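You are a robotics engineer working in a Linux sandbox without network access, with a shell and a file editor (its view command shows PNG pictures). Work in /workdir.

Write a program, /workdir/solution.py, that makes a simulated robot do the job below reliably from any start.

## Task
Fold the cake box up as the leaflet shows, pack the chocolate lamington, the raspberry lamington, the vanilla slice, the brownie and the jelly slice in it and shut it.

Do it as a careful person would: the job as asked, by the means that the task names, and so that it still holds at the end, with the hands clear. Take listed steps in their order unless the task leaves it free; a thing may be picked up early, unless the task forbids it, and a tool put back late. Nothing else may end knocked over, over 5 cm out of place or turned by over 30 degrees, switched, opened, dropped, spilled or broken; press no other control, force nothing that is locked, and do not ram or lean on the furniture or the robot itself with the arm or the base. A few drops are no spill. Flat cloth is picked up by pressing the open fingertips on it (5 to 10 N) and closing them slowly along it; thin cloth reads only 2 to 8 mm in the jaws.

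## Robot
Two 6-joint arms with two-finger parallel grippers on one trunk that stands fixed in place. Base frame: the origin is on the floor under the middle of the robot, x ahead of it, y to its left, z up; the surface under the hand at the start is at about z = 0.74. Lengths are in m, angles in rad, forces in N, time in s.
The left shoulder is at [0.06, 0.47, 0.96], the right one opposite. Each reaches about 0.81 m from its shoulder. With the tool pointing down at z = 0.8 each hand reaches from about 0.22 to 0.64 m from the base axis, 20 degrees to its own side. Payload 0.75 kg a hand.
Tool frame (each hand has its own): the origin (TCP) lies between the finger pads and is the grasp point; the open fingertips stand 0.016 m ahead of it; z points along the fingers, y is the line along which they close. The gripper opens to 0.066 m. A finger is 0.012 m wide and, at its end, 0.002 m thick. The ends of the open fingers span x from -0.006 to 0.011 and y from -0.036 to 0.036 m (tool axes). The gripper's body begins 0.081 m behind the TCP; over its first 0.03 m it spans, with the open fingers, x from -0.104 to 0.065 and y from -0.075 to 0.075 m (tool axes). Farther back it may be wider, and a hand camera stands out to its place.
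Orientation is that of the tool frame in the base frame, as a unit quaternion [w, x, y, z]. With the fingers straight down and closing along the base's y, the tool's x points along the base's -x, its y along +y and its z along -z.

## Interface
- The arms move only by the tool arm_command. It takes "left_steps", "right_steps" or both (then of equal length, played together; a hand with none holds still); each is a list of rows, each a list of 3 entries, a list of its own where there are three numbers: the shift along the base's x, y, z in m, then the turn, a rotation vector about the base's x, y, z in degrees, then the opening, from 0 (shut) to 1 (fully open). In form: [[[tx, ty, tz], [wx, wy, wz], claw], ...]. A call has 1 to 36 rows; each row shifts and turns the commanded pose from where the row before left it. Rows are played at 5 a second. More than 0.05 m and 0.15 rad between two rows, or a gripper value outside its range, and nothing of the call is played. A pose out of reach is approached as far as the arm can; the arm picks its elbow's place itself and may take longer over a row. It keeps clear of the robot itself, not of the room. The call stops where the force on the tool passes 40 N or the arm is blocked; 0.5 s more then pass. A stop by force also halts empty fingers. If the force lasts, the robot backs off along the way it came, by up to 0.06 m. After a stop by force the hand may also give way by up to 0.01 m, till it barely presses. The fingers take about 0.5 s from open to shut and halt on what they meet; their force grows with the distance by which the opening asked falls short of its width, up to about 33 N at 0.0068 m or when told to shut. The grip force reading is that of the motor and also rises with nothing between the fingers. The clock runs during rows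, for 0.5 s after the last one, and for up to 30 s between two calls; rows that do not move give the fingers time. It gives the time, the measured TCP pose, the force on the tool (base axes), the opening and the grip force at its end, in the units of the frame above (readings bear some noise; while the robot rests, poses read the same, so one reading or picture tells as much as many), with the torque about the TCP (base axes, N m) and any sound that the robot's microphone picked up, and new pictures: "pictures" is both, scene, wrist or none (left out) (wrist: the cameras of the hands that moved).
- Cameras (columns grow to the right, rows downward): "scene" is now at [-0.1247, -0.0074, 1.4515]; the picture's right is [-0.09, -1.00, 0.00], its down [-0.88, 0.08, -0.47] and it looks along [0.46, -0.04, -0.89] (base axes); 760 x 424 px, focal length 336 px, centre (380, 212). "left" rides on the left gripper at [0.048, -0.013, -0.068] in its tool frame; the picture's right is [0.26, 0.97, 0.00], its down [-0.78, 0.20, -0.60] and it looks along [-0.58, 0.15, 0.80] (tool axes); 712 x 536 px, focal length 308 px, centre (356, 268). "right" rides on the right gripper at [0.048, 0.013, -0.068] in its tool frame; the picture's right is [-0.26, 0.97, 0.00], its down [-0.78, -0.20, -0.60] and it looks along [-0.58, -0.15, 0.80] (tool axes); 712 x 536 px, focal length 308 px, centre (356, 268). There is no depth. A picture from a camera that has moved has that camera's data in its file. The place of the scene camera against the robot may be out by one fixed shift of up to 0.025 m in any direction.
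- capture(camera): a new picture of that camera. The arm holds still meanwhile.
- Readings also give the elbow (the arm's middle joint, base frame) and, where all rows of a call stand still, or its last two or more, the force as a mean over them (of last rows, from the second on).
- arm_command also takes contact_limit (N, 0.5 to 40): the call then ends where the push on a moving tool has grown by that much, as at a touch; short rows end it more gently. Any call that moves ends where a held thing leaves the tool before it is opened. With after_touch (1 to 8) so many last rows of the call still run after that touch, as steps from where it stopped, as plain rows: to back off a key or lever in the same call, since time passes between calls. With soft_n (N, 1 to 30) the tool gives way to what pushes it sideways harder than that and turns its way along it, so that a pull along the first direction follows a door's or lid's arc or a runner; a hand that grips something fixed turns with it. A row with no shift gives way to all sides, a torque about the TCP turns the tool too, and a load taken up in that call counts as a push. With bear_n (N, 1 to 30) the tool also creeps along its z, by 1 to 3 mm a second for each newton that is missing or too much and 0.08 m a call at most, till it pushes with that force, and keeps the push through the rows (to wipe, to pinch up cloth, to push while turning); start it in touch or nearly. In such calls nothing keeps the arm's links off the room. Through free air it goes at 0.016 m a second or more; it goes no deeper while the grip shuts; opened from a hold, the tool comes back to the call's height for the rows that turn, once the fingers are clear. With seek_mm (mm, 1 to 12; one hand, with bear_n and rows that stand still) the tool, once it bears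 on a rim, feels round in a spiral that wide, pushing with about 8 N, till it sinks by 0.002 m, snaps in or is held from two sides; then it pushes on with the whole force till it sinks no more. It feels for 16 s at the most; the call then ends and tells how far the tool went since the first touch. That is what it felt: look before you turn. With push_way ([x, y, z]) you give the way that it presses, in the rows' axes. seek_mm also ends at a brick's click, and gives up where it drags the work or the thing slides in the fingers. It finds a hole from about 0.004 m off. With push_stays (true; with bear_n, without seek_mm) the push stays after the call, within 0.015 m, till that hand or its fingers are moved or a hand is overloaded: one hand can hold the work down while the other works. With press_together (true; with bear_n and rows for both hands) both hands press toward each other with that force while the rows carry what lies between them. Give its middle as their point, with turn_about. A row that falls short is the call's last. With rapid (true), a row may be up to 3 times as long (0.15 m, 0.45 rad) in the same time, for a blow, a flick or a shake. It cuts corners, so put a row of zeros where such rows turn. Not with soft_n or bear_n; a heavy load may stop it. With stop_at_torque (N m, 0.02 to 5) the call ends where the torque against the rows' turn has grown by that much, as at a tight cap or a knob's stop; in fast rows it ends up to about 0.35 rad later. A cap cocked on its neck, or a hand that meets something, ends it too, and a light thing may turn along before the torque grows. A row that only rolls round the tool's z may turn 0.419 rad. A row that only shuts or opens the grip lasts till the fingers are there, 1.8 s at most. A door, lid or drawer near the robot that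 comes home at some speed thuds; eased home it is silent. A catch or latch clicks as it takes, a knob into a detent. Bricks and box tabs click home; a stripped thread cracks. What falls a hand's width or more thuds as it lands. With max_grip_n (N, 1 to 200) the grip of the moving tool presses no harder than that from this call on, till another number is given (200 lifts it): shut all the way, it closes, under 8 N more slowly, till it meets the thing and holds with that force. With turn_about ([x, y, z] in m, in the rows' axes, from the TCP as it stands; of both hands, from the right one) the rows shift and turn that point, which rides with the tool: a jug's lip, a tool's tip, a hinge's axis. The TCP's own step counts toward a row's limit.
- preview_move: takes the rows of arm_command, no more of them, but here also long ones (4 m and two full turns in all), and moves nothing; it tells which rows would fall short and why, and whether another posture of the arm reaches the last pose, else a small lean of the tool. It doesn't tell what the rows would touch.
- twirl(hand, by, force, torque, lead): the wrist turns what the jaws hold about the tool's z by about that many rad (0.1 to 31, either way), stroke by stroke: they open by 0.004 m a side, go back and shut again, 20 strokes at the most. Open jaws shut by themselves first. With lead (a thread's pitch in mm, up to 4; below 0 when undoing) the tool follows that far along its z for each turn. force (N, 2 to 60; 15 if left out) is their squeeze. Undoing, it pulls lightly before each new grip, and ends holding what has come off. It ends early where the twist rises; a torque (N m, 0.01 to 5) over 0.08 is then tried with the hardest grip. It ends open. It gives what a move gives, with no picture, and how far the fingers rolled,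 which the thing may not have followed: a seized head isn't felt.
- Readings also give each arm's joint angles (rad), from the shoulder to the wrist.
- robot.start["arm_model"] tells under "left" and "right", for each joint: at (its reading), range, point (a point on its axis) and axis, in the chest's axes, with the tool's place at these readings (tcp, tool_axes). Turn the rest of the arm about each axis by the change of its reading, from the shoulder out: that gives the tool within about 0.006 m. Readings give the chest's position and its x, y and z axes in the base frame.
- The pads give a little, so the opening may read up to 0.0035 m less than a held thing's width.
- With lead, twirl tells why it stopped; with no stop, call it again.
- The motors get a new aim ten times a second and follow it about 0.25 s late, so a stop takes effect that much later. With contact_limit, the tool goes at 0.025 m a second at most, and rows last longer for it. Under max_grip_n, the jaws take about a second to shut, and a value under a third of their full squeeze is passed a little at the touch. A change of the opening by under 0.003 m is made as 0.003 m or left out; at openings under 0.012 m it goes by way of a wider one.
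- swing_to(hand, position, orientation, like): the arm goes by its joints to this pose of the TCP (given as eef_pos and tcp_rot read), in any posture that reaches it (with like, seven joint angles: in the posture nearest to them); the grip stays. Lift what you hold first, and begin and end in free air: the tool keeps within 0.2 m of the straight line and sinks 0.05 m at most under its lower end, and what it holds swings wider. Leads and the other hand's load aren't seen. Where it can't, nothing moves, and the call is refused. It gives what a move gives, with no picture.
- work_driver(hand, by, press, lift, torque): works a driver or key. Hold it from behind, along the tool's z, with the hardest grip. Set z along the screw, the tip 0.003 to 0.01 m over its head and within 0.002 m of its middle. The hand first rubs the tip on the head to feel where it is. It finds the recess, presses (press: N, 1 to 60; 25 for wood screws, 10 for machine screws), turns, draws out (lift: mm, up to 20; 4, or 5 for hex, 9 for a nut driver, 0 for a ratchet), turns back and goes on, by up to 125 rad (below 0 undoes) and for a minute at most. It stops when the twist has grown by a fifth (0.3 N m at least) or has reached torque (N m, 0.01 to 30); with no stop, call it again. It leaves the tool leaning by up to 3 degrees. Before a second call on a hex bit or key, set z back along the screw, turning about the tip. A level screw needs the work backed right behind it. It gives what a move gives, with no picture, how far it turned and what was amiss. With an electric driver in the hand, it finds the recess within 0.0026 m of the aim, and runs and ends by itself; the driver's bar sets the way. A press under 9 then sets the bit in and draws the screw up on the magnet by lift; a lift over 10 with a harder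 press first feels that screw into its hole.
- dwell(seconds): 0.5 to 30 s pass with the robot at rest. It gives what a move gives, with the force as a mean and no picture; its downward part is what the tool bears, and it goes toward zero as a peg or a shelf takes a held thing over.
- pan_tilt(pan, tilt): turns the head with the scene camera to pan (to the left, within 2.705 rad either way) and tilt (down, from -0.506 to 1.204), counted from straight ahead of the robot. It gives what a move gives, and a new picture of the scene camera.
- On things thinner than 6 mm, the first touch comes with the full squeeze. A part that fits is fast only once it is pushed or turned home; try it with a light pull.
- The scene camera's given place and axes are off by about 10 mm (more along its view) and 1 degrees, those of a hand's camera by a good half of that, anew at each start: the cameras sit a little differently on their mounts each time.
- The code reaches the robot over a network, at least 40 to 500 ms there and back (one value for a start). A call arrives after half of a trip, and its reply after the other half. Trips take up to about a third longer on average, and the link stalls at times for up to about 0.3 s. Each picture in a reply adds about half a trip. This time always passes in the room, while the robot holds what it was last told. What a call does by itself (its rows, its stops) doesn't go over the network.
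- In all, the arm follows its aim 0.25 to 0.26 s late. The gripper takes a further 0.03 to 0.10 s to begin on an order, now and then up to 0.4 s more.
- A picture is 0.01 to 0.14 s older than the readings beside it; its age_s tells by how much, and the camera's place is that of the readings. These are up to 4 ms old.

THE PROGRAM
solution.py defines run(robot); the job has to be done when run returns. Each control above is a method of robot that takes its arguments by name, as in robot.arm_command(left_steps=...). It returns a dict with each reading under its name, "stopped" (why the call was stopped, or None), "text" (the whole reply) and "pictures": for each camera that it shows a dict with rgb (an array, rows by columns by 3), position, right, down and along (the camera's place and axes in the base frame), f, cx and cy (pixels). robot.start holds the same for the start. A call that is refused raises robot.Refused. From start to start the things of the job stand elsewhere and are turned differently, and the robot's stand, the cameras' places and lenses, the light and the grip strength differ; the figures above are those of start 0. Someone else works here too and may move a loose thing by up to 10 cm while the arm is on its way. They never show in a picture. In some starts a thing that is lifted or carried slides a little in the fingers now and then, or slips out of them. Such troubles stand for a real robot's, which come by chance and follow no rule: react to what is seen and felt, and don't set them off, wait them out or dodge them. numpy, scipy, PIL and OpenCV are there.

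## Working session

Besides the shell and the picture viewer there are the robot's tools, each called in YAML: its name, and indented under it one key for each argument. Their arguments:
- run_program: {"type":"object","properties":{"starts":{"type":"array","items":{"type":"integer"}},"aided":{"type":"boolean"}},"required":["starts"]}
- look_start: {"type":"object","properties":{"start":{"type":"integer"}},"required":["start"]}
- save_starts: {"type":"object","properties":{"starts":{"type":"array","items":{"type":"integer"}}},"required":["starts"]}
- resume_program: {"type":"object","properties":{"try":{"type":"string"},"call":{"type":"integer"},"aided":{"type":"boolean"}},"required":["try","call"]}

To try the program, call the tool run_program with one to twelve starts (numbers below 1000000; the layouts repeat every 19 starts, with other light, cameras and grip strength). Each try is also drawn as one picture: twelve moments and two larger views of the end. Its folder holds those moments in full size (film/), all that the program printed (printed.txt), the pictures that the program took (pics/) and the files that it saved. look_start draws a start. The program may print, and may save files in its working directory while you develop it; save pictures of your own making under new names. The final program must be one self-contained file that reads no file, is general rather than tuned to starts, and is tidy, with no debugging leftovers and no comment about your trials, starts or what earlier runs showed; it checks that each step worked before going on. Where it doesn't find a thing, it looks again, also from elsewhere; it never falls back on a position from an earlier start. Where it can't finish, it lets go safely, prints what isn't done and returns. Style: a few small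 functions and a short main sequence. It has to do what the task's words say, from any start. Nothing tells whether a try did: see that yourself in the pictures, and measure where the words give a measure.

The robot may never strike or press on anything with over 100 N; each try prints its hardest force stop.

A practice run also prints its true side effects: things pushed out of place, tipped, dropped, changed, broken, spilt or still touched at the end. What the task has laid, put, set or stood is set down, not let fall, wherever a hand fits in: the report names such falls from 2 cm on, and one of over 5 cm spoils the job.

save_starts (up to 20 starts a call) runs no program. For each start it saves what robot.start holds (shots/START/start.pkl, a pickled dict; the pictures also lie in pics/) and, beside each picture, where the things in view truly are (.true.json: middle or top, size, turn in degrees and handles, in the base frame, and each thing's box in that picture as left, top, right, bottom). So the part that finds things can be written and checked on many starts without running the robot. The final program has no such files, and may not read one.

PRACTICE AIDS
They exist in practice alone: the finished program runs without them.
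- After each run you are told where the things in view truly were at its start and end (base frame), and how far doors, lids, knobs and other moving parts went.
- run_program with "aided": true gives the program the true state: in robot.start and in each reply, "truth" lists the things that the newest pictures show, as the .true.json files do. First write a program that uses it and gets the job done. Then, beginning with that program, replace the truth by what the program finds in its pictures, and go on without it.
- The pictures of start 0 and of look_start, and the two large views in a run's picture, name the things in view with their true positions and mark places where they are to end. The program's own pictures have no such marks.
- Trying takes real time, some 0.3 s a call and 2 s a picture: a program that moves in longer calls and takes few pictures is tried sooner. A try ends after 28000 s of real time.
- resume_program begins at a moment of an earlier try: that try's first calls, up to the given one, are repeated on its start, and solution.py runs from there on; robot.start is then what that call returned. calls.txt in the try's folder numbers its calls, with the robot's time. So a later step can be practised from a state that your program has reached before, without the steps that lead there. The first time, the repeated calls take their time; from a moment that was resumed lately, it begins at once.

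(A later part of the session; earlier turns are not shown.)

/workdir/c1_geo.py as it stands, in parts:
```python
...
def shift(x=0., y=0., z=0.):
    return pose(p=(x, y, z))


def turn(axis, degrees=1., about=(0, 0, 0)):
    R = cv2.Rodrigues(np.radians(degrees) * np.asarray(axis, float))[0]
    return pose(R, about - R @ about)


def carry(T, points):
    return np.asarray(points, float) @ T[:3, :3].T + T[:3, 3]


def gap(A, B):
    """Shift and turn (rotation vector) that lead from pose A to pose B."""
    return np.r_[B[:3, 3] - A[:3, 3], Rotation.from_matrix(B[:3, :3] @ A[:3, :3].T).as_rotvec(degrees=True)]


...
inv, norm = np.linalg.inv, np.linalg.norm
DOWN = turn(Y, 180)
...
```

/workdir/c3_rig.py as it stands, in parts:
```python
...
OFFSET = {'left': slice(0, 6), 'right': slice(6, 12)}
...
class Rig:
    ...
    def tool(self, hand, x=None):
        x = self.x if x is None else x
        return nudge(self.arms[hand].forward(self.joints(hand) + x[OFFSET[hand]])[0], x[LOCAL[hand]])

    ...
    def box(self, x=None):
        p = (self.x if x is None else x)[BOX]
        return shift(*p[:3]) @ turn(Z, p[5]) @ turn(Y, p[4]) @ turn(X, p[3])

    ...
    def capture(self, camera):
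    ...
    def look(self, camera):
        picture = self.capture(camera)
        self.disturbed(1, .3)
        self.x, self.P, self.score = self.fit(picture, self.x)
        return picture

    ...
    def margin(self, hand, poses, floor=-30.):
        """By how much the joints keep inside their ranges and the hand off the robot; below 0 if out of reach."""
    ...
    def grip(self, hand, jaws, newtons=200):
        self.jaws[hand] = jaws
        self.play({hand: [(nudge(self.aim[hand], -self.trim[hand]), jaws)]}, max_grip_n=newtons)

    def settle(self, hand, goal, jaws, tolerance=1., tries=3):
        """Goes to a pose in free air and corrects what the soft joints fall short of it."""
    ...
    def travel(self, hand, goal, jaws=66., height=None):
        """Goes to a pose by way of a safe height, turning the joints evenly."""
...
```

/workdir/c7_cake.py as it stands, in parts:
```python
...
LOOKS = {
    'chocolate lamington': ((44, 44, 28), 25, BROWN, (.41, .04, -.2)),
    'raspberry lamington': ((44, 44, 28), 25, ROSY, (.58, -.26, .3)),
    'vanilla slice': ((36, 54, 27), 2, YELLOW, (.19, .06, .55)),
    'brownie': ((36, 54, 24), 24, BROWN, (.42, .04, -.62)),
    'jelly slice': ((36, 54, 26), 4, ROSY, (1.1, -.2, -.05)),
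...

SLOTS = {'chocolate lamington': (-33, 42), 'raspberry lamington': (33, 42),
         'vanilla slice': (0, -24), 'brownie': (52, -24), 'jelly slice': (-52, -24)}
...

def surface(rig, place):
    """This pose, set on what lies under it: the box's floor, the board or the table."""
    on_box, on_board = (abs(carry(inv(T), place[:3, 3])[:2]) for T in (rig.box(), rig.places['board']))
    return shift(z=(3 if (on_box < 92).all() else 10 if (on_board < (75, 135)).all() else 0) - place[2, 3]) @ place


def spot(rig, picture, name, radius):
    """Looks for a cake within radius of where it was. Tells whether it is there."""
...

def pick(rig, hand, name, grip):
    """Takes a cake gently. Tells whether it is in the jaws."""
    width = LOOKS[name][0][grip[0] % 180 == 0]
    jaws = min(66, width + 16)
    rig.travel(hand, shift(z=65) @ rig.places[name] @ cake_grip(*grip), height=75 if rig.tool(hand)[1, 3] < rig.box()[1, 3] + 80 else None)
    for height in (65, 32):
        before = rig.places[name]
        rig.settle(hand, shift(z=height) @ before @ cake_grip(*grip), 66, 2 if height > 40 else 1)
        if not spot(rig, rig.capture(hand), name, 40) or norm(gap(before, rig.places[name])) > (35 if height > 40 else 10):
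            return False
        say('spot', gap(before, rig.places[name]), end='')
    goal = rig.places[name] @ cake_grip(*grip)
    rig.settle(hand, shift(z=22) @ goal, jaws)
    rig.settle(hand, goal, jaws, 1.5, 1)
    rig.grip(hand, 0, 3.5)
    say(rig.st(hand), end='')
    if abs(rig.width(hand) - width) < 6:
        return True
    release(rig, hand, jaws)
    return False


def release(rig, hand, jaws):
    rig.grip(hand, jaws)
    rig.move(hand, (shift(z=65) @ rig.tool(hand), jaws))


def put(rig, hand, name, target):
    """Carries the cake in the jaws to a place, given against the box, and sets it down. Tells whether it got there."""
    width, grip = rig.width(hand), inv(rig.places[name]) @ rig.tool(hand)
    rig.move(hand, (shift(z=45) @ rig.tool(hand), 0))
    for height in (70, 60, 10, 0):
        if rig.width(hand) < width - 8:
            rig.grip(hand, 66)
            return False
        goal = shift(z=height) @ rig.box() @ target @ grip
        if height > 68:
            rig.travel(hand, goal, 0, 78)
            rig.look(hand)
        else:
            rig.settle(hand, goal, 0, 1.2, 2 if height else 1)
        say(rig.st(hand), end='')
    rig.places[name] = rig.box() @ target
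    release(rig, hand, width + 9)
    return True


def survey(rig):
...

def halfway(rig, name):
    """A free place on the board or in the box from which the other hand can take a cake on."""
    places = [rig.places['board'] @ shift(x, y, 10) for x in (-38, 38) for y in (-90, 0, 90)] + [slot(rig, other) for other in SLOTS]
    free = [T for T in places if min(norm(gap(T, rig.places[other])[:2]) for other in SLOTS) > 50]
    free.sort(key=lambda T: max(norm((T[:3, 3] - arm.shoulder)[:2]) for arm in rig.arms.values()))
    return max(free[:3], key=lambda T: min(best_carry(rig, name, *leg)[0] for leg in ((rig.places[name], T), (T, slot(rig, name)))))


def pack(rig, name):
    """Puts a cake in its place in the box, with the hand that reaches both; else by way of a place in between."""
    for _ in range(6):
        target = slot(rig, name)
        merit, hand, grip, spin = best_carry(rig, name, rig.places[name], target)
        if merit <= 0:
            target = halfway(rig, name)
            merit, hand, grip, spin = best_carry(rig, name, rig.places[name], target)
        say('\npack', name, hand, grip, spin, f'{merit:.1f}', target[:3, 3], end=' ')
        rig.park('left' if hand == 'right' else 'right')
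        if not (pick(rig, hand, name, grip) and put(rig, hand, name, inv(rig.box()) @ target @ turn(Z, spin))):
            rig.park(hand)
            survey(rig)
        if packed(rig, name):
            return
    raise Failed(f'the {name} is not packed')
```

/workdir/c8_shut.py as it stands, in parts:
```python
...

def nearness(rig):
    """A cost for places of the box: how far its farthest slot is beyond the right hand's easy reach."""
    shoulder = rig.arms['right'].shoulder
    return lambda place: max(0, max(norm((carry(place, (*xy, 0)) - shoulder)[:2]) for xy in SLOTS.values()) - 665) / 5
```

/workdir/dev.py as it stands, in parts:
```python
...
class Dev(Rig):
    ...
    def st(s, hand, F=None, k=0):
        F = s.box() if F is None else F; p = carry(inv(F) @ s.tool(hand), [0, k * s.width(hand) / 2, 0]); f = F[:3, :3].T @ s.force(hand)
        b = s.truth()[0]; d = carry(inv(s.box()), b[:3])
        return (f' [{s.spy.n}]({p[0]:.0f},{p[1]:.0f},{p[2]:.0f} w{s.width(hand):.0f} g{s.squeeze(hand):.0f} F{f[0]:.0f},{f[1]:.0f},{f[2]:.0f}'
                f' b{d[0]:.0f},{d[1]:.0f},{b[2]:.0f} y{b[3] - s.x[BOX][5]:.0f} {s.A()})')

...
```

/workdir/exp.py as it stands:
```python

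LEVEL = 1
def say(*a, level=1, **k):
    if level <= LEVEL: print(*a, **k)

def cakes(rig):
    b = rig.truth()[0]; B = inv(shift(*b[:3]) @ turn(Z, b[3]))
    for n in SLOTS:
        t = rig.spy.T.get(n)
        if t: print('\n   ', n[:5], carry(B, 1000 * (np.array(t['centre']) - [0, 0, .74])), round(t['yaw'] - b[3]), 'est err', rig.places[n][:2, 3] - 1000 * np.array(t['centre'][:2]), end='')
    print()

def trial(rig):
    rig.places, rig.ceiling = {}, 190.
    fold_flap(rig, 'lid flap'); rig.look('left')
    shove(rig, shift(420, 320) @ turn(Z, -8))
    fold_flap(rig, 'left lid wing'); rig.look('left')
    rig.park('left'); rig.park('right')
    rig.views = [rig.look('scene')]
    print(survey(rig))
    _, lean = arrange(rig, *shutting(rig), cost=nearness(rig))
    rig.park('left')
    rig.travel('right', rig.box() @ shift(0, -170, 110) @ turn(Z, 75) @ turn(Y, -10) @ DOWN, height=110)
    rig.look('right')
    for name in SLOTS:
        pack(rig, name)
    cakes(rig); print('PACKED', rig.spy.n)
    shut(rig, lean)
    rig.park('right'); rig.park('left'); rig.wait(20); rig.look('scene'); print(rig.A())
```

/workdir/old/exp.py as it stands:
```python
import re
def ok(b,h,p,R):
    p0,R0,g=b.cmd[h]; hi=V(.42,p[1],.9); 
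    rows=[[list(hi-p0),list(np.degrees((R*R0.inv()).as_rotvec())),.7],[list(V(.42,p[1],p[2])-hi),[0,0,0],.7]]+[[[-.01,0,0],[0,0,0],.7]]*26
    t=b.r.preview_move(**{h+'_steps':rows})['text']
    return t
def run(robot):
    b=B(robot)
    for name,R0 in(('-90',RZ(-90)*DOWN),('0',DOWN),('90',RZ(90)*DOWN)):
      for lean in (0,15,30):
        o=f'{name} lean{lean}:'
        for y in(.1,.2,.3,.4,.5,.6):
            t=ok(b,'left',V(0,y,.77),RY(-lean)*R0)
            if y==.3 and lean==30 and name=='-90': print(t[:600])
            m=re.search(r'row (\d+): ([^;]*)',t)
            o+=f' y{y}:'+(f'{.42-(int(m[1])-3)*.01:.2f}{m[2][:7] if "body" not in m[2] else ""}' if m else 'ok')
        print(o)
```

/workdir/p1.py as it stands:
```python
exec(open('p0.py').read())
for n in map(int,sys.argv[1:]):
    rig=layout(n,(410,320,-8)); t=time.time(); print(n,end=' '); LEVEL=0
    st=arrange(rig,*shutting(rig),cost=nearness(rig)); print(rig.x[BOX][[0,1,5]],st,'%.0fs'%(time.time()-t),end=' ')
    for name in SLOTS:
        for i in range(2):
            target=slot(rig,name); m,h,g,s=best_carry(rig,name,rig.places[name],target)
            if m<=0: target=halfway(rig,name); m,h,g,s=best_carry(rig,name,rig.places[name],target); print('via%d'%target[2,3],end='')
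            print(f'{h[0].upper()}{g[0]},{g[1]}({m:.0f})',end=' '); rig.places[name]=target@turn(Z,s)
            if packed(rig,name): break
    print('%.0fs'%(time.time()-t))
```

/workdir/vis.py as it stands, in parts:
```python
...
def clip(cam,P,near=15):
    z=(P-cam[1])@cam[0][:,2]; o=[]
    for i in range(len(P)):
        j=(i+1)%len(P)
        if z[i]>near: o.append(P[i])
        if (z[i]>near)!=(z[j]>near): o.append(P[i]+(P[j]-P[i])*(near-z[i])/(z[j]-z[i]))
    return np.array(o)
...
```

View /workdir/runs/054_start10/film.png

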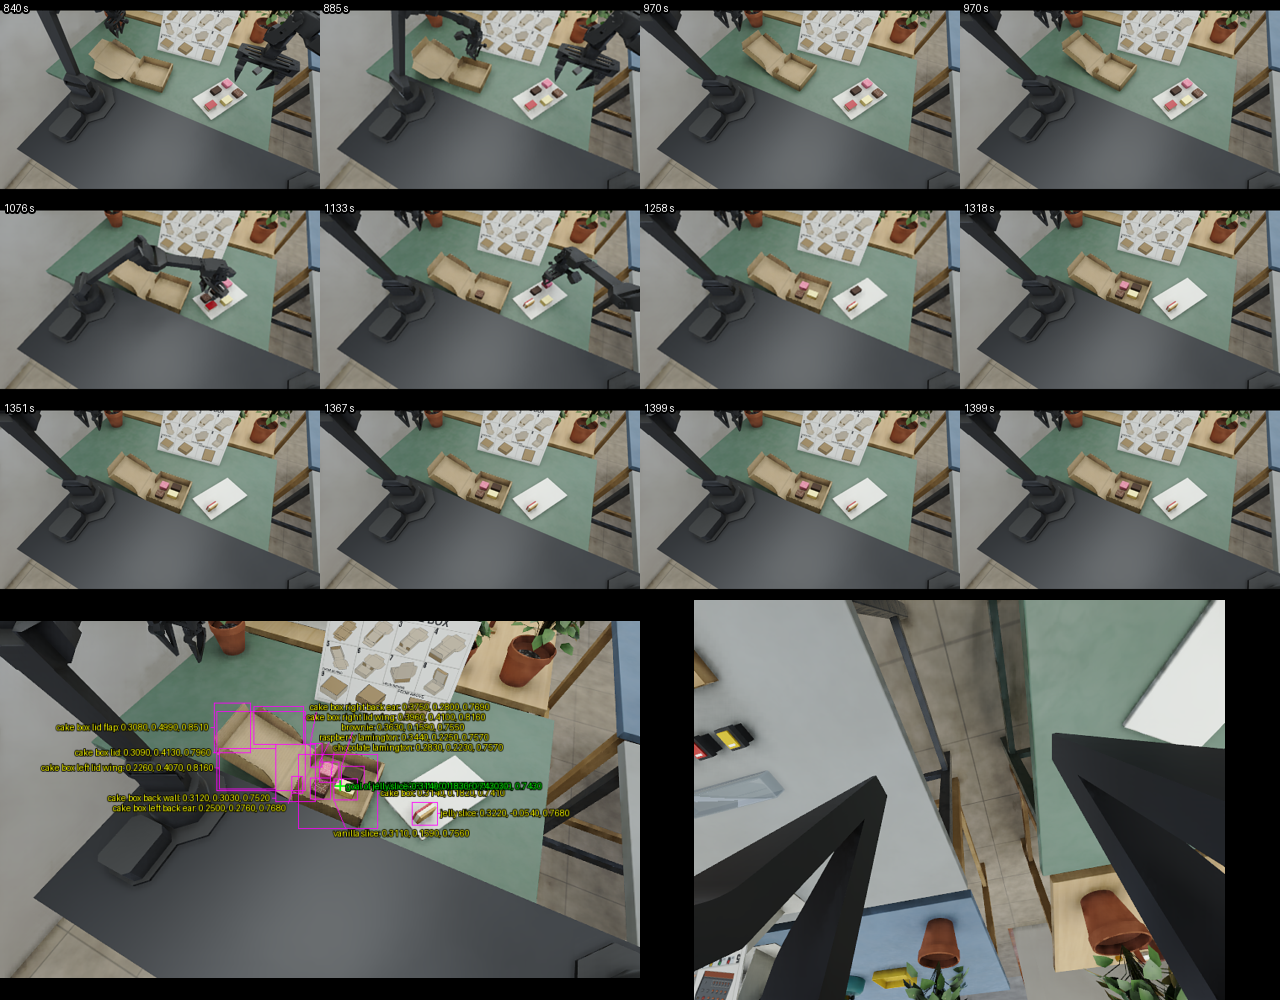

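```bash
cd /workdir && python3 - <<'E'
s=open('c7_cake.py').read()
a=s.index("SLOTS = {"); b=s.index("def surface(")
s=s[:a]+'''SLOTS = {'chocolate lamington': (-33, -38), 'raspberry lamington': (33, -38),
         'vanilla slice': (0, 28), 'brownie': (50, 28), 'jelly slice': (-50, 28)}
# The outline of the fingers and the cameras across the jaws: x and z from the fingertips.
PROFILE = np.linspace([(-110, 0, -98), (-55, 0, -98), (-31, 0, -75), (5, 0, 0), (21, 0, -75), (32, 0, -82), (60, 0, -82)],
                      [(-55, 0, -98), (-31, 0, -75), (-5, 0, 0), (21, 0, -75), (32, 0, -82), (60, 0, -82), (60, 0, -105)], 20).reshape(-1, 3)


def slot(rig, name):
    return rig.box() @ shift(*SLOTS[name], 3)


def cake_grip(spin, lean):
    """The hand's pose against a cake: closing across its width (spin 90 or 270) or its length."""
    return shift(z=12) @ turn(Z, spin) @ turn(Y, -lean) @ DOWN


def span(name, spin):
    return LOOKS[name][0][spin % 180 == 0]


def off_others(rig, name, points):
    """How far these points are from the other cakes."""
    return min((abs(carry(inv(rig.places[other]), points)) - np.multiply(LOOKS[other][0], (.5, .5, 1))).max(1).min()
               for other in SLOTS if other != name)


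def grip_margin(rig, hand, name, T, jaws):
    """By how much a hand can reach this pose from above, and keeps off the box's walls and the other cakes there."""
    P = carry(inv(rig.box()) @ T, PROFILE)
    walls = np.maximum(abs(abs(P[:, :2]).max(1) - 92) - 6, P[:, 2] - 55).min()
    fingers = [(x * (5 + .3 * h), y * (jaws / 2 + 2.4 + .2 * h), -h) for x in (-1, 0, 1) for y in (-1, 1) for h in (0, 8, 16)]
    least = min(walls + 3, off_others(rig, name, carry(T, fingers)) - 2)
    return min(least, rig.margin(hand, [T, shift(z=65) @ T], 0)) if least > 0 else least


def best_carry(rig, name, source, target):
    """How best to take a cake from one place to another: merit (below 0 if it can't be), hand, grip, turn of the cake."""
    options = []
    for hand in OFFSET:
        for lean in (0, 12, 24, 30, 35, -12):
            pick, put = ({spin: grip_margin(rig, hand, name, T @ cake_grip(spin, lean), span(name, spin) + room)
                          for spin in range(0, 360, 90)} for T, room in ((source, 22), (target, 2)))
            for a in pick:
                for b in put:
                    if span(name, a) == span(name, b):
                        ease = 1 - abs(lean) / 150 - .4 * (span(name, a) > 50) - .02 * (a != b)
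                        options.append((min(pick[a], put[b], 5) * ease, hand, (a, lean), b - a))
    return max(options)


'''+s[b:]
a=s.index("def pick("); b=s.index("def release(")
s=s[:a]+'''def pick(rig, hand, name, grip):
    """Takes a cake gently. Tells whether it is in the jaws."""
    width = span(name, grip[0])
    jaws = min(66, width + 16)
    rig.travel(hand, shift(z=65) @ rig.places[name] @ cake_grip(*grip), height=75 if rig.tool(hand)[1, 3] < rig.box()[1, 3] + 80 else None)
    for height in (65, 32):
        before = rig.places[name]
        rig.settle(hand, shift(z=height) @ before @ cake_grip(*grip), 66, 2 if height > 40 else 1)
        if not spot(rig, rig.capture(hand), name, 40) or norm(gap(before, rig.places[name])) > (25 if height > 40 else 8):
            return False
        say('spot', gap(before, rig.places[name])[[0, 1, 5]], end='')
    goal = rig.places[name] @ cake_grip(*grip)
    rig.settle(hand, shift(z=24) @ goal, jaws)
    rig.settle(hand, goal, jaws, 2.5, 1)
    rig.grip(hand, 0, 3)
    say(rig.st(hand), end='')
    if abs(rig.width(hand) + 4 - width) < 6:
        return True
    release(rig, hand, jaws)
    return False


'''+s[b:]
s=s.replace("""    release(rig, hand, width + 9)
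    return True
""","""    release(rig, hand, width + 9)
    rig.grip(hand, 66)
    return spot(rig, rig.capture(hand), name, 25)
""")
a=s.index("def halfway("); b=s.index("def pack(")
s=s[:a]+'''def halfway(rig, name):
    """A free place on the board from which the other hand can take a cake on."""
    places = [rig.places['board'] @ shift(x, y, 10) for x in range(-44, 45, 22) for y in range(-102, 103, 17)]
    free = [T for T in places if off_others(rig, name, T[None, :3, 3]) > 36]
    free.sort(key=lambda T: norm((T[:3, 3] - rig.arms['left'].shoulder)[:2]))
    return max(free[:8:2], key=lambda T: min(best_carry(rig, name, *leg)[0] for leg in ((rig.places[name], T), (T, slot(rig, name)))))


'''+s[b:]
s=s.replace("""        if not (pick(rig, hand, name, grip) and put""","""        if hand not in rig.mount:
            rig.travel(hand, rig.box() @ shift(0, -170, 110) @ turn(Z, 75) @ turn(Y, -10) @ DOWN, height=110)
            rig.look(hand)
        if not (pick(rig, hand, name, grip) and put""")
open('c7_cake.py','w').write(s)
s=open('c8_shut.py').read()
s=s[:s.index("def nearness")]+'''def stretch(rig):
    """A cost for places of the box: how far the hands must stretch to take each cake straight to its slot."""
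    def cost(place):
        far = [min(max(norm((p - arm.shoulder)[:2]) for p in (rig.places[name][:3, 3], carry(place, (*xy, 0))))
                   for arm in rig.arms.values()) for name, xy in SLOTS.items()]
        return np.clip(np.subtract(far, 640) / 15, 0, 5).sum() + max(0, 340 - place[0, 3]) / 15
    return cost
'''
open('c8_shut.py','w').write(s)
E
sed -i 's/nearness/stretch/' p1.py exp.py; (python3 p1.py 0 1 2 3 4 5 6 7 8 9 > o1.txt & python3 p1.py 10 11 12 13 14 15 16 17 18 > o2.txt; wait); cat o1.txt o2.txt
```

```text
0 [355. 240.   0.] [35, 55] 9s L270,0(5) L180,24(4) L270,0(5) L180,35(2) L180,12(3) 12s
1 [355. 240.   0.] [35, 55] 9s L270,35(4) via10R90,24(4) L180,-12(5) L270,12(5) L180,35(2) L270,0(5) 18s
2 [310. 120.   0.] [35, 45] 1s R270,0(5) R270,-12(5) R90,30(4) R90,35(4) R90,24(4) 4s
3 [340.  60.  -8.] [35, 55] 0s R270,0(5) R270,0(5) R270,-12(5) via9R270,0(5) L180,30(2) R270,12(4) 9s
4 [280. 120.   0.] [35, 55] 2s L180,35(3) L270,12(5) R270,24(4) R90,30(4) via10R270,12(5) L0,-12(3) 9s
5 [280. 120.   0.] [35, 55] 1s R0,0(5) R270,-12(5) R90,24(4) R90,30(4) via9R270,0(5) via9R270,0(5) 14s
6 [325. 120.   0.] [35, 45] 1s R270,-12(5) R270,-12(5) R90,30(4) R90,35(1) R270,24(4) 4s
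7 [340.  60.  -8.] [35, 55] 0s R270,0(5) R270,0(5) R270,-12(5) R90,24(4) R270,-12(5) 4s
8 [355. 240.   0.] [35, 55] 9s L270,0(5) L270,-12(5) L90,-12(5) L180,35(0) via10R270,0(5) L270,0(5) 17s
9 [340.  60.   0.] [35, 45] 1s R270,0(5) R270,0(5) R270,-12(5) R90,24(4) R270,-12(5) 4s
10 [370. 180.   0.] [35, 45] 2s R180,30(4) via10R270,0(5) L180,0(5) L270,30(4) L90,-12(4) L270,0(5) 11s
11 [340.  60.  -8.] [35, 55] 0s R270,0(5) R270,0(5) R270,12(4) R270,24(4) R270,35(4) 4s
12 [340.  90.   8.] [35, 45] 1s R270,0(5) R270,-12(5) R270,24(4) R270,35(2) R270,12(4) 3s
13 [355. 240.   0.] [35, 45] 13s via10R0,24(4) L180,0(5) L270,35(3) L270,24(4) L270,12(5) L270,0(5) 23s
14 [340.  60.  -8.] [35, 55] 0s R270,0(5) R270,0(5) R270,-12(5) R90,24(4) R270,-12(5) 4s
15 [340.  60.  -8.] [35, 55] 0s R270,0(5) R270,0(5) R270,-12(5) R90,24(4) R270,-12(5) 4s
16 [340.  60.  -8.] [35, 55] 0s R270,0(5) R270,0(5) R270,-12(5) R90,24(4) R270,-12(5) 4s
17 [280.  90.   0.] [35, 55] 1s R0,0(5) R270,0(5) R270,-12(5) R90,24(4) via10R270,0(5) via10R270,0(5) 13s
18 [340. 150.   0.] [35, 45] 1s R270,-12(5) R270,30(4) via10R270,0(5) L270,0(5) L270,24(4) L270,12(5) 10s
```

```bash
cd /workdir; ls; wc -l c[0-9]_*.py dev.py exp.py; cat c1_geo.py c2_pic.py
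```

```text
a.png
c1_geo.py
c2_pic.py
c3_rig.py
c3_room.py
c4_fold.py
c5_front.py
c6_lid.py
c7_cake.py
c8_shut.py
dev.py
exp.py
f.sh
kin.py
last.sh
maps.py
mk.py
mk.sh
mont.py
o1.txt
o2.txt
old
ortho.py
p0.py
p1.py
pics
pinch.py
r.sh
runs
s1.py
s2.py
s3.py
shots
sim.py
solution.py
start0
t1.py
t10.py
t2.py
t3.py
t4.py
t5.py
t6.py
t7.py
t8.py
t9.py
v0.py
v1.py
v2.py
v3.py
v4.py
vis.py
xlib.py
xlib2.py
  142 c1_geo.py
  154 c2_pic.py
  368 c3_rig.py
  124 c3_room.py
  150 c4_fold.py
  153 c5_front.py
   79 c6_lid.py
  194 c7_cake.py
  112 c8_shut.py
  105 dev.py
   29 exp.py
 1610 total
"""Folds the cake box, packs the five cakes and shuts the lid.

Lengths are in mm and angles in degrees. World: the robot's base axes, with z = 0 on the table.
Box frame: origin under the middle of the base, x toward the right side, y toward the lid.
"""
import cv2
import numpy as np
from scipy.ndimage import map_coordinates
from scipy.optimize import least_squares
from scipy.spatial.transform import Rotation

TABLE_Z = 0.74
X, Y, Z = np.eye(3)


class Failed(Exception):
    """A step that did not work, even when tried again."""


# ---------------------------------------------------------------- geometry

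def pose(R=np.eye(3), p=(0, 0, 0)):
    T = np.eye(4)
    T[:3, :3], T[:3, 3] = R, p
    return T


def shift(x=0., y=0., z=0.):
    return pose(p=(x, y, z))


def turn(axis, degrees=1., about=(0, 0, 0)):
    R = cv2.Rodrigues(np.radians(degrees) * np.asarray(axis, float))[0]
    return pose(R, about - R @ about)


def carry(T, points):
    return np.asarray(points, float) @ T[:3, :3].T + T[:3, 3]


def gap(A, B):
    """Shift and turn (rotation vector) that lead from pose A to pose B."""
    return np.r_[B[:3, 3] - A[:3, 3], Rotation.from_matrix(B[:3, :3] @ A[:3, :3].T).as_rotvec(degrees=True)]


def nudge(T, d):
    """Pose T shifted by d[:3] and turned by d[3:] about its own origin."""
    return shift(*d[:3]) @ turn(d[3:], about=T[:3, 3]) @ T


def sin(degrees):
    return np.sin(np.radians(degrees))


def cos(degrees):
    return np.cos(np.radians(degrees))


def heading(v):
    return np.degrees(np.arctan2(v[1], v[0]))


inv, norm = np.linalg.inv, np.linalg.norm
DOWN = turn(Y, 180)
TIPS = shift(4, 0, 16)      # from the TCP to the point between the fingertips


# ---------------------------------------------------------------- the card blank

def rectangle(x0, x1, y0, y1):
    return [(x0, y0), (x1, y0), (x1, y1), (x0, y1)]


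def mirrored(outline, sx=-1, sy=1):
    return [(sx * x, sy * y) for x, y in outline][::sx * sy]


SIDE = rectangle(91.5, 144.5, -93, 93)
EAR = [(94, -93), (94, -152), (131, -152), (143, -134), (143, -93)]
WING = [(87, 153), (97, 157), (108, 166), (119, 182), (129, 204), (129, 310), (87, 327)]
INNER = [(32, -205.7), (34, -208.7), (66, -208.7), (68, -205.7), (86.5, -205.7), (88.5, -156.5)]
# panel: (parent, a point of its crease, the way it sticks out, outline), all as the blank lies flat
PANELS = {
    'base': (None, (0, 0), 0, rectangle(-91.5, 91.5, -96.5, 96.5)),
    'right side': ('base', (91.5, 0), 0, SIDE),
    'left side': ('base', (-91.5, 0), 180, mirrored(SIDE)),
    'right front ear': ('right side', (118.5, -93), -90, EAR),
    'left front ear': ('left side', (-118.5, -93), -90, mirrored(EAR)),
    'right back ear': ('right side', (118.5, 93), 90, mirrored(EAR, 1, -1)),
    'left back ear': ('left side', (-118.5, 93), 90, mirrored(EAR, -1, -1)),
    'front wall': ('base', (0, -96.5), -90, rectangle(-91.5, 91.5, -149.5, -96.5)),
    'wall top': ('front wall', (0, -149.5), -90, rectangle(-88.5, 88.5, -156.5, -149.5)),
    'inner wall': ('wall top', (0, -156.5), -90, INNER + mirrored(INNER)),
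    'back wall': ('base', (0, 96.5), 90, rectangle(-91.5, 91.5, 96.5, 150)),
    'lid': ('back wall', (0, 150), 90, rectangle(-87, 87, 150, 333)),
    'lid flap': ('lid', (0, 333), 90, [(78, 333), (67, 377), (-67, 377), (-78, 333)]),
    'right lid wing': ('lid', (87, 257), 0, WING),
    'left lid wing': ('lid', (-87, 257), 180, mirrored(WING)),
}
NAMES = list(PANELS)
CREASES = NAMES[1:]


def flat_hinge(name):
    """Frame on a crease of the flat blank: x out along the panel, z up."""
    _, point, way, _ = PANELS[name]
    return shift(*point) @ turn(Z, way)


def panel_frames(box, angles):
    """For each panel, the pose that takes its flat outline (mid-thickness at z = 0) into the world."""
    frames = {'base': box @ shift(z=1.5)}
    for name, angle in zip(CREASES, angles):
        H = flat_hinge(name)
        frames[name] = frames[PANELS[name][0]] @ turn(H[:3, 1], -angle, H[:3, 3])
    return frames


def hangs_on(name, crease):
    return name is not None and (name == crease or hangs_on(PANELS[name][0], crease))


def edge_samples(step=5):
    """Points along the upper and lower edges of all panels: panel number, place, direction."""
    rows = []
    for i, name in enumerate(NAMES):
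        P = np.array(PANELS[name][3], float)
        for a, b in zip(P, np.roll(P, -1, 0)):
            n = int(norm(b - a) // step)
            rows += [(i, *(a + (j + .5) / n * (b - a)), z, *(b - a) / norm(b - a), 0)
                     for j in range(n) for z in (-1.5, 1.5)]
    rows = np.array(rows)
    return rows[:, 0].astype(int), rows[:, 1:4], rows[:, 4:]


EDGE_PANEL, EDGE_POINT, EDGE_WAY = edge_samples()
MOVES_WITH = np.array([[hangs_on(name, crease) for crease in CREASES] for name in NAMES])


def set_after(angle, hold=0.):
    """Where a crease comes to rest after it was bent to this angle and held for so many seconds."""
    return np.maximum(0., (.6 + .003 * hold) * (angle - 15))

# ---------------------------------------------------------------- pictures

class Picture:
    """A camera's picture, with maps of what is table, card and robot."""

    def __init__(self, data):
        self.f, self.centre = data['f'], np.array([data['cx'], data['cy']]) - .5
        axes = Rotation.from_matrix(np.c_[data['right'], data['down'], data['along']]).as_matrix()
        self.given = pose(axes, 1000 * (np.array(data['position']) - TABLE_Z * Z))
        self.rgb = cv2.GaussianBlur(data['rgb'].astype(np.float32), (0, 0), .7) + 1
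        self.grey = self.rgb.mean(2)
        self.red, self.warm = (np.log(self.rgb[..., i] / self.rgb[..., i + 1]) for i in (0, 1))
        table = (self.red < -.06) & (self.warm > 0) & (self.grey > 50)
        card = (abs(self.red - .19) < .16) & (abs(self.warm - .33) < .18) & (self.grey > 80)
        green, brown, self.light = (np.median(image[where]) if where.sum() > 300 else usual for image, where, usual in
                                    ((self.red, table, -.17), (self.red, card, .13), (self.grey, card, 150)))
        colour = np.dstack([self.red, self.warm, np.log(self.grey)])
        self.colour = colour - (np.median(colour[table], 0) if table.sum() > 300 else (-.15, .14, 4.8))
        dim = self.grey < .42 * self.light
        self.near = len(dim) > 500          # a hand's camera
        self.dark = cv2.dilate(opened(dim, 15 if self.near else 5).astype(np.uint8), np.ones((5, 5))) > 0
        self.card = np.clip(2 * (self.red - green) / (brown - green) - 1, -1, 1)      # 1 card, -1 table, 0 neither
        self.card[(self.card > 0) & (self.colour[..., 1] < .01)] = 0
        self.card[dim] = .7
        self.card[self.dark] = 0

    def project(self, camera, points):
        d = (points - camera[:3, 3]) @ camera[:3, :3]
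        return self.centre + self.f * d[..., :2] / np.maximum(d[..., 2:], 1), d[..., 2]

    def on_plane(self, camera, pixels, z=0.):
        rays = np.c_[(np.asarray(pixels) - self.centre) / self.f, np.ones(len(pixels))] @ camera[:3, :3].T
        return camera[:3, 3] + rays * ((z - camera[2, 3]) / rays[:, 2:])

    def fill(self, mask, camera, corners, value=1):
        """Draws a flat polygon, cut off where it passes behind the camera."""
        depth, kept = (corners - camera[:3, 3]) @ camera[:3, 2] - 15, []
        for i in range(len(corners)):
            if (depth[i - 1] > 0) != (depth[i] > 0):
                kept.append(corners[i] + (corners[i - 1] - corners[i]) * depth[i] / (depth[i] - depth[i - 1]))
            if depth[i] > 0:
                kept.append(corners[i])
        if kept:
            cv2.fillPoly(mask, [np.round(16 * self.project(camera, np.array(kept))[0]).astype(np.int32)], value, shift=4)

    def silhouette(self, camera, frames):
        mask = np.zeros(self.grey.shape, np.uint8)
        for name, T in frames.items():
            outline = np.array(PANELS[name][3], float)
            for z in (-1.5, 0, 1.5):
                self.fill(mask, camera, carry(T, np.c_[outline, np.full(len(outline), z)]))
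        return mask

    def outline_points(self, camera, frames):
        """The model's edge points on its silhouette: panel, place, pixel and outward normal in the picture."""
        T = np.array([frames[name] for name in NAMES])[EDGE_PANEL]
        P = np.einsum('nij,nj->ni', T[:, :3, :3], EDGE_POINT) + T[:, :3, 3]
        uv, depth = self.project(camera, P)
        along = self.project(camera, P + .5 * np.einsum('nij,nj->ni', T[:, :3, :3], EDGE_WAY))[0] - uv
        n = along[:, ::-1] * [1, -1] / (norm(along, axis=1)[:, None] + 1e-9)
        mask = self.silhouette(camera, frames)
        ahead, behind = (sample(mask, uv + k * n, 0) for k in (1.2, -1.2))
        n[ahead > behind] *= -1
        keep = ((ahead != behind) & (depth > 20) & (sample(mask, uv + 4 * n, 0) == 0)
                & (uv > 3).all(1) & (uv < np.array(mask.shape[::-1]) - 4).all(1))
        return EDGE_PANEL[keep], P[keep], uv[keep], n[keep]

    def find_edges(self, uv, n, reach):
        """How far along n the card really ends, and whether such an edge shows at all."""
        w = max(3, reach // 4)
        s = np.arange(-reach - w, reach + w + 1)
        sums = np.c_[np.zeros(len(uv)), np.cumsum(sample(self.card, uv[:, None] + s[:, None] * n[:, None]), 1)]
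        i = np.arange(w, len(s) - w)
        inside, outside = (sums[:, i] - sums[:, i - w]) / w, (sums[:, i + 1] - sums[:, i + 1 + w]) / w
        clear = np.minimum(inside, outside) > .4
        best = (np.where(clear, inside + outside, -2) - .2 * abs(s[i]) / reach).argmax(1)
        r, k = np.arange(len(uv)), i[best]
        return s[k] + (sums[r, k + 3] - sums[r, k - 2]) / 2, clear[r, best]

    def patches(self, least, most):
        """The patches whose colour, against the table's, lies in this range: outline, free part of it, and colour."""
        colour = cv2.GaussianBlur(self.colour.astype(np.float32), (0, 0), 1.5 if self.near else .3)
        mask = cv2.medianBlur(((colour > least) & (colour < most)).all(2).astype(np.uint8), 5 if self.near else 3)
        hidden = np.pad((self.dark & (colour[..., 0] < .25))[1:-1, 1:-1], 1, constant_values=1)
        hidden = cv2.dilate(hidden.astype(np.uint8), np.ones((7, 7))) > 0
        for outline in cv2.findContours(mask, cv2.RETR_EXTERNAL, cv2.CHAIN_APPROX_NONE)[0]:
            u, v = outline[:, 0].T
            if (~hidden[v, u]).sum() > 20:
                inside = cv2.fillPoly(np.zeros_like(mask), [outline], 1) > 0
                yield outline[:, 0], outline[~hidden[v, u], 0], np.median(colour[inside], 0)

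    def hull(self, camera, points):
        return cv2.convexHull(self.project(camera, points)[0].astype(np.float32))[:, 0]

    def fit_block(self, camera, pixels, corners, guess):
        """The level pose at which a block with these corners has its outline on these pixels."""
        def placed(v):
            return shift(*v[:2]) @ guess @ turn(Z, v[2])

        def misfit(v):
            uv = self.project(camera, carry(placed(v), corners))[0]
            uv = uv[cv2.convexHull(uv.astype(np.float32), returnPoints=False)[:, 0]]
            n = (np.roll(uv, -1, 0) - uv)[:, ::-1] * [1, -1]
            n /= norm(n, axis=1)[:, None]
            return np.r_[(pixels @ n.T - (n * uv).sum(1)).max(1) + v[3], v[3]]

        fits = [least_squares(misfit, [0, 0, yaw, 1.], loss='soft_l1', max_nfev=25) for yaw in (0, 45, 90, 135)]
        return placed(min(fits, key=lambda fit: fit.cost).x)


def opened(mask, size):
    """The mask without its parts that are narrower than size."""
    return cv2.morphologyEx(mask.astype(np.uint8), cv2.MORPH_OPEN, np.ones((size, size))) > 0


def sample(image, pixels, order=1):
    return map_coordinates(image, [pixels[..., 1], pixels[..., 0]], order=order, mode='nearest')


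def finger_edges(width):
    """Points on the fingers' outlines (frame between the fingertips), their direction, and the way into the finger."""
    rows = []
    for s in (1, -1):
        near, far = np.array([4.9, s * width / 2, 0]), np.array([-4.8, s * width / 2, 0])
        outer, up_far, up_near = near + s * 2.45 * Y, np.array([-.352, s * .095, -1]), np.array([.213, s * .4, -1])
        for a, b, inward, n in ((near - 2 * X, far + 2 * X, -Z, 6), (far + 3 * up_far, far + 40 * up_far, X, 10),
                                (outer + 3 * up_near, outer + 22 * up_near, -X, 10)):
            rows += [(a + u * (b - a), (b - a) / norm(b - a), inward) for u in np.linspace(0, 1, n)]
    return [np.array(column) for column in zip(*rows)]


def camera_mount(picture, given, width):
    """The hand camera's pose against the fingertips, from how the open fingers show in its picture."""
    P, way, inward = finger_edges(width)

    def outline(camera, moved=0):
        uv, along, into = (picture.project(camera, P - moved + .1 * d)[0] for d in (0, way, inward))
        n = (along - uv)[..., ::-1] * [1, -1]
        return uv, -n / norm(n, axis=-1, keepdims=True) * np.sign(((into - uv) * n).sum(-1, keepdims=True))

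    grid = np.stack(np.meshgrid(*[np.arange(-18, 19, 2.)] * 3), -1).reshape(-1, 1, 3)
    uv, n = outline(given, grid)
    soft = cv2.GaussianBlur(np.clip(picture.grey, 60, 100), (0, 0), 3)
    d = np.r_[grid[(sample(soft, uv + 6 * n) - sample(soft, uv - 6 * n)).sum(1).argmax(), 0], 0, 0, 0]
    for reach in (10, 4):
        uv, n = outline(nudge(given, d))
        line = uv[:, None] + np.arange(-reach, reach + .1, .25)[:, None] * n[:, None]
        step = sample(picture.grey, line + n[:, None]) - sample(picture.grey, line - n[:, None])
        edge, seen = line[np.arange(len(uv)), step.argmax(1)], step.max(1) > 15
        d = least_squares(lambda d: np.r_[((outline(nudge(given, d))[0] - edge) * n).sum(1) * seen, d[:3] / 12, d[3:] / .5],
                          d, loss='soft_l1').x
    return nudge(given, d)
```

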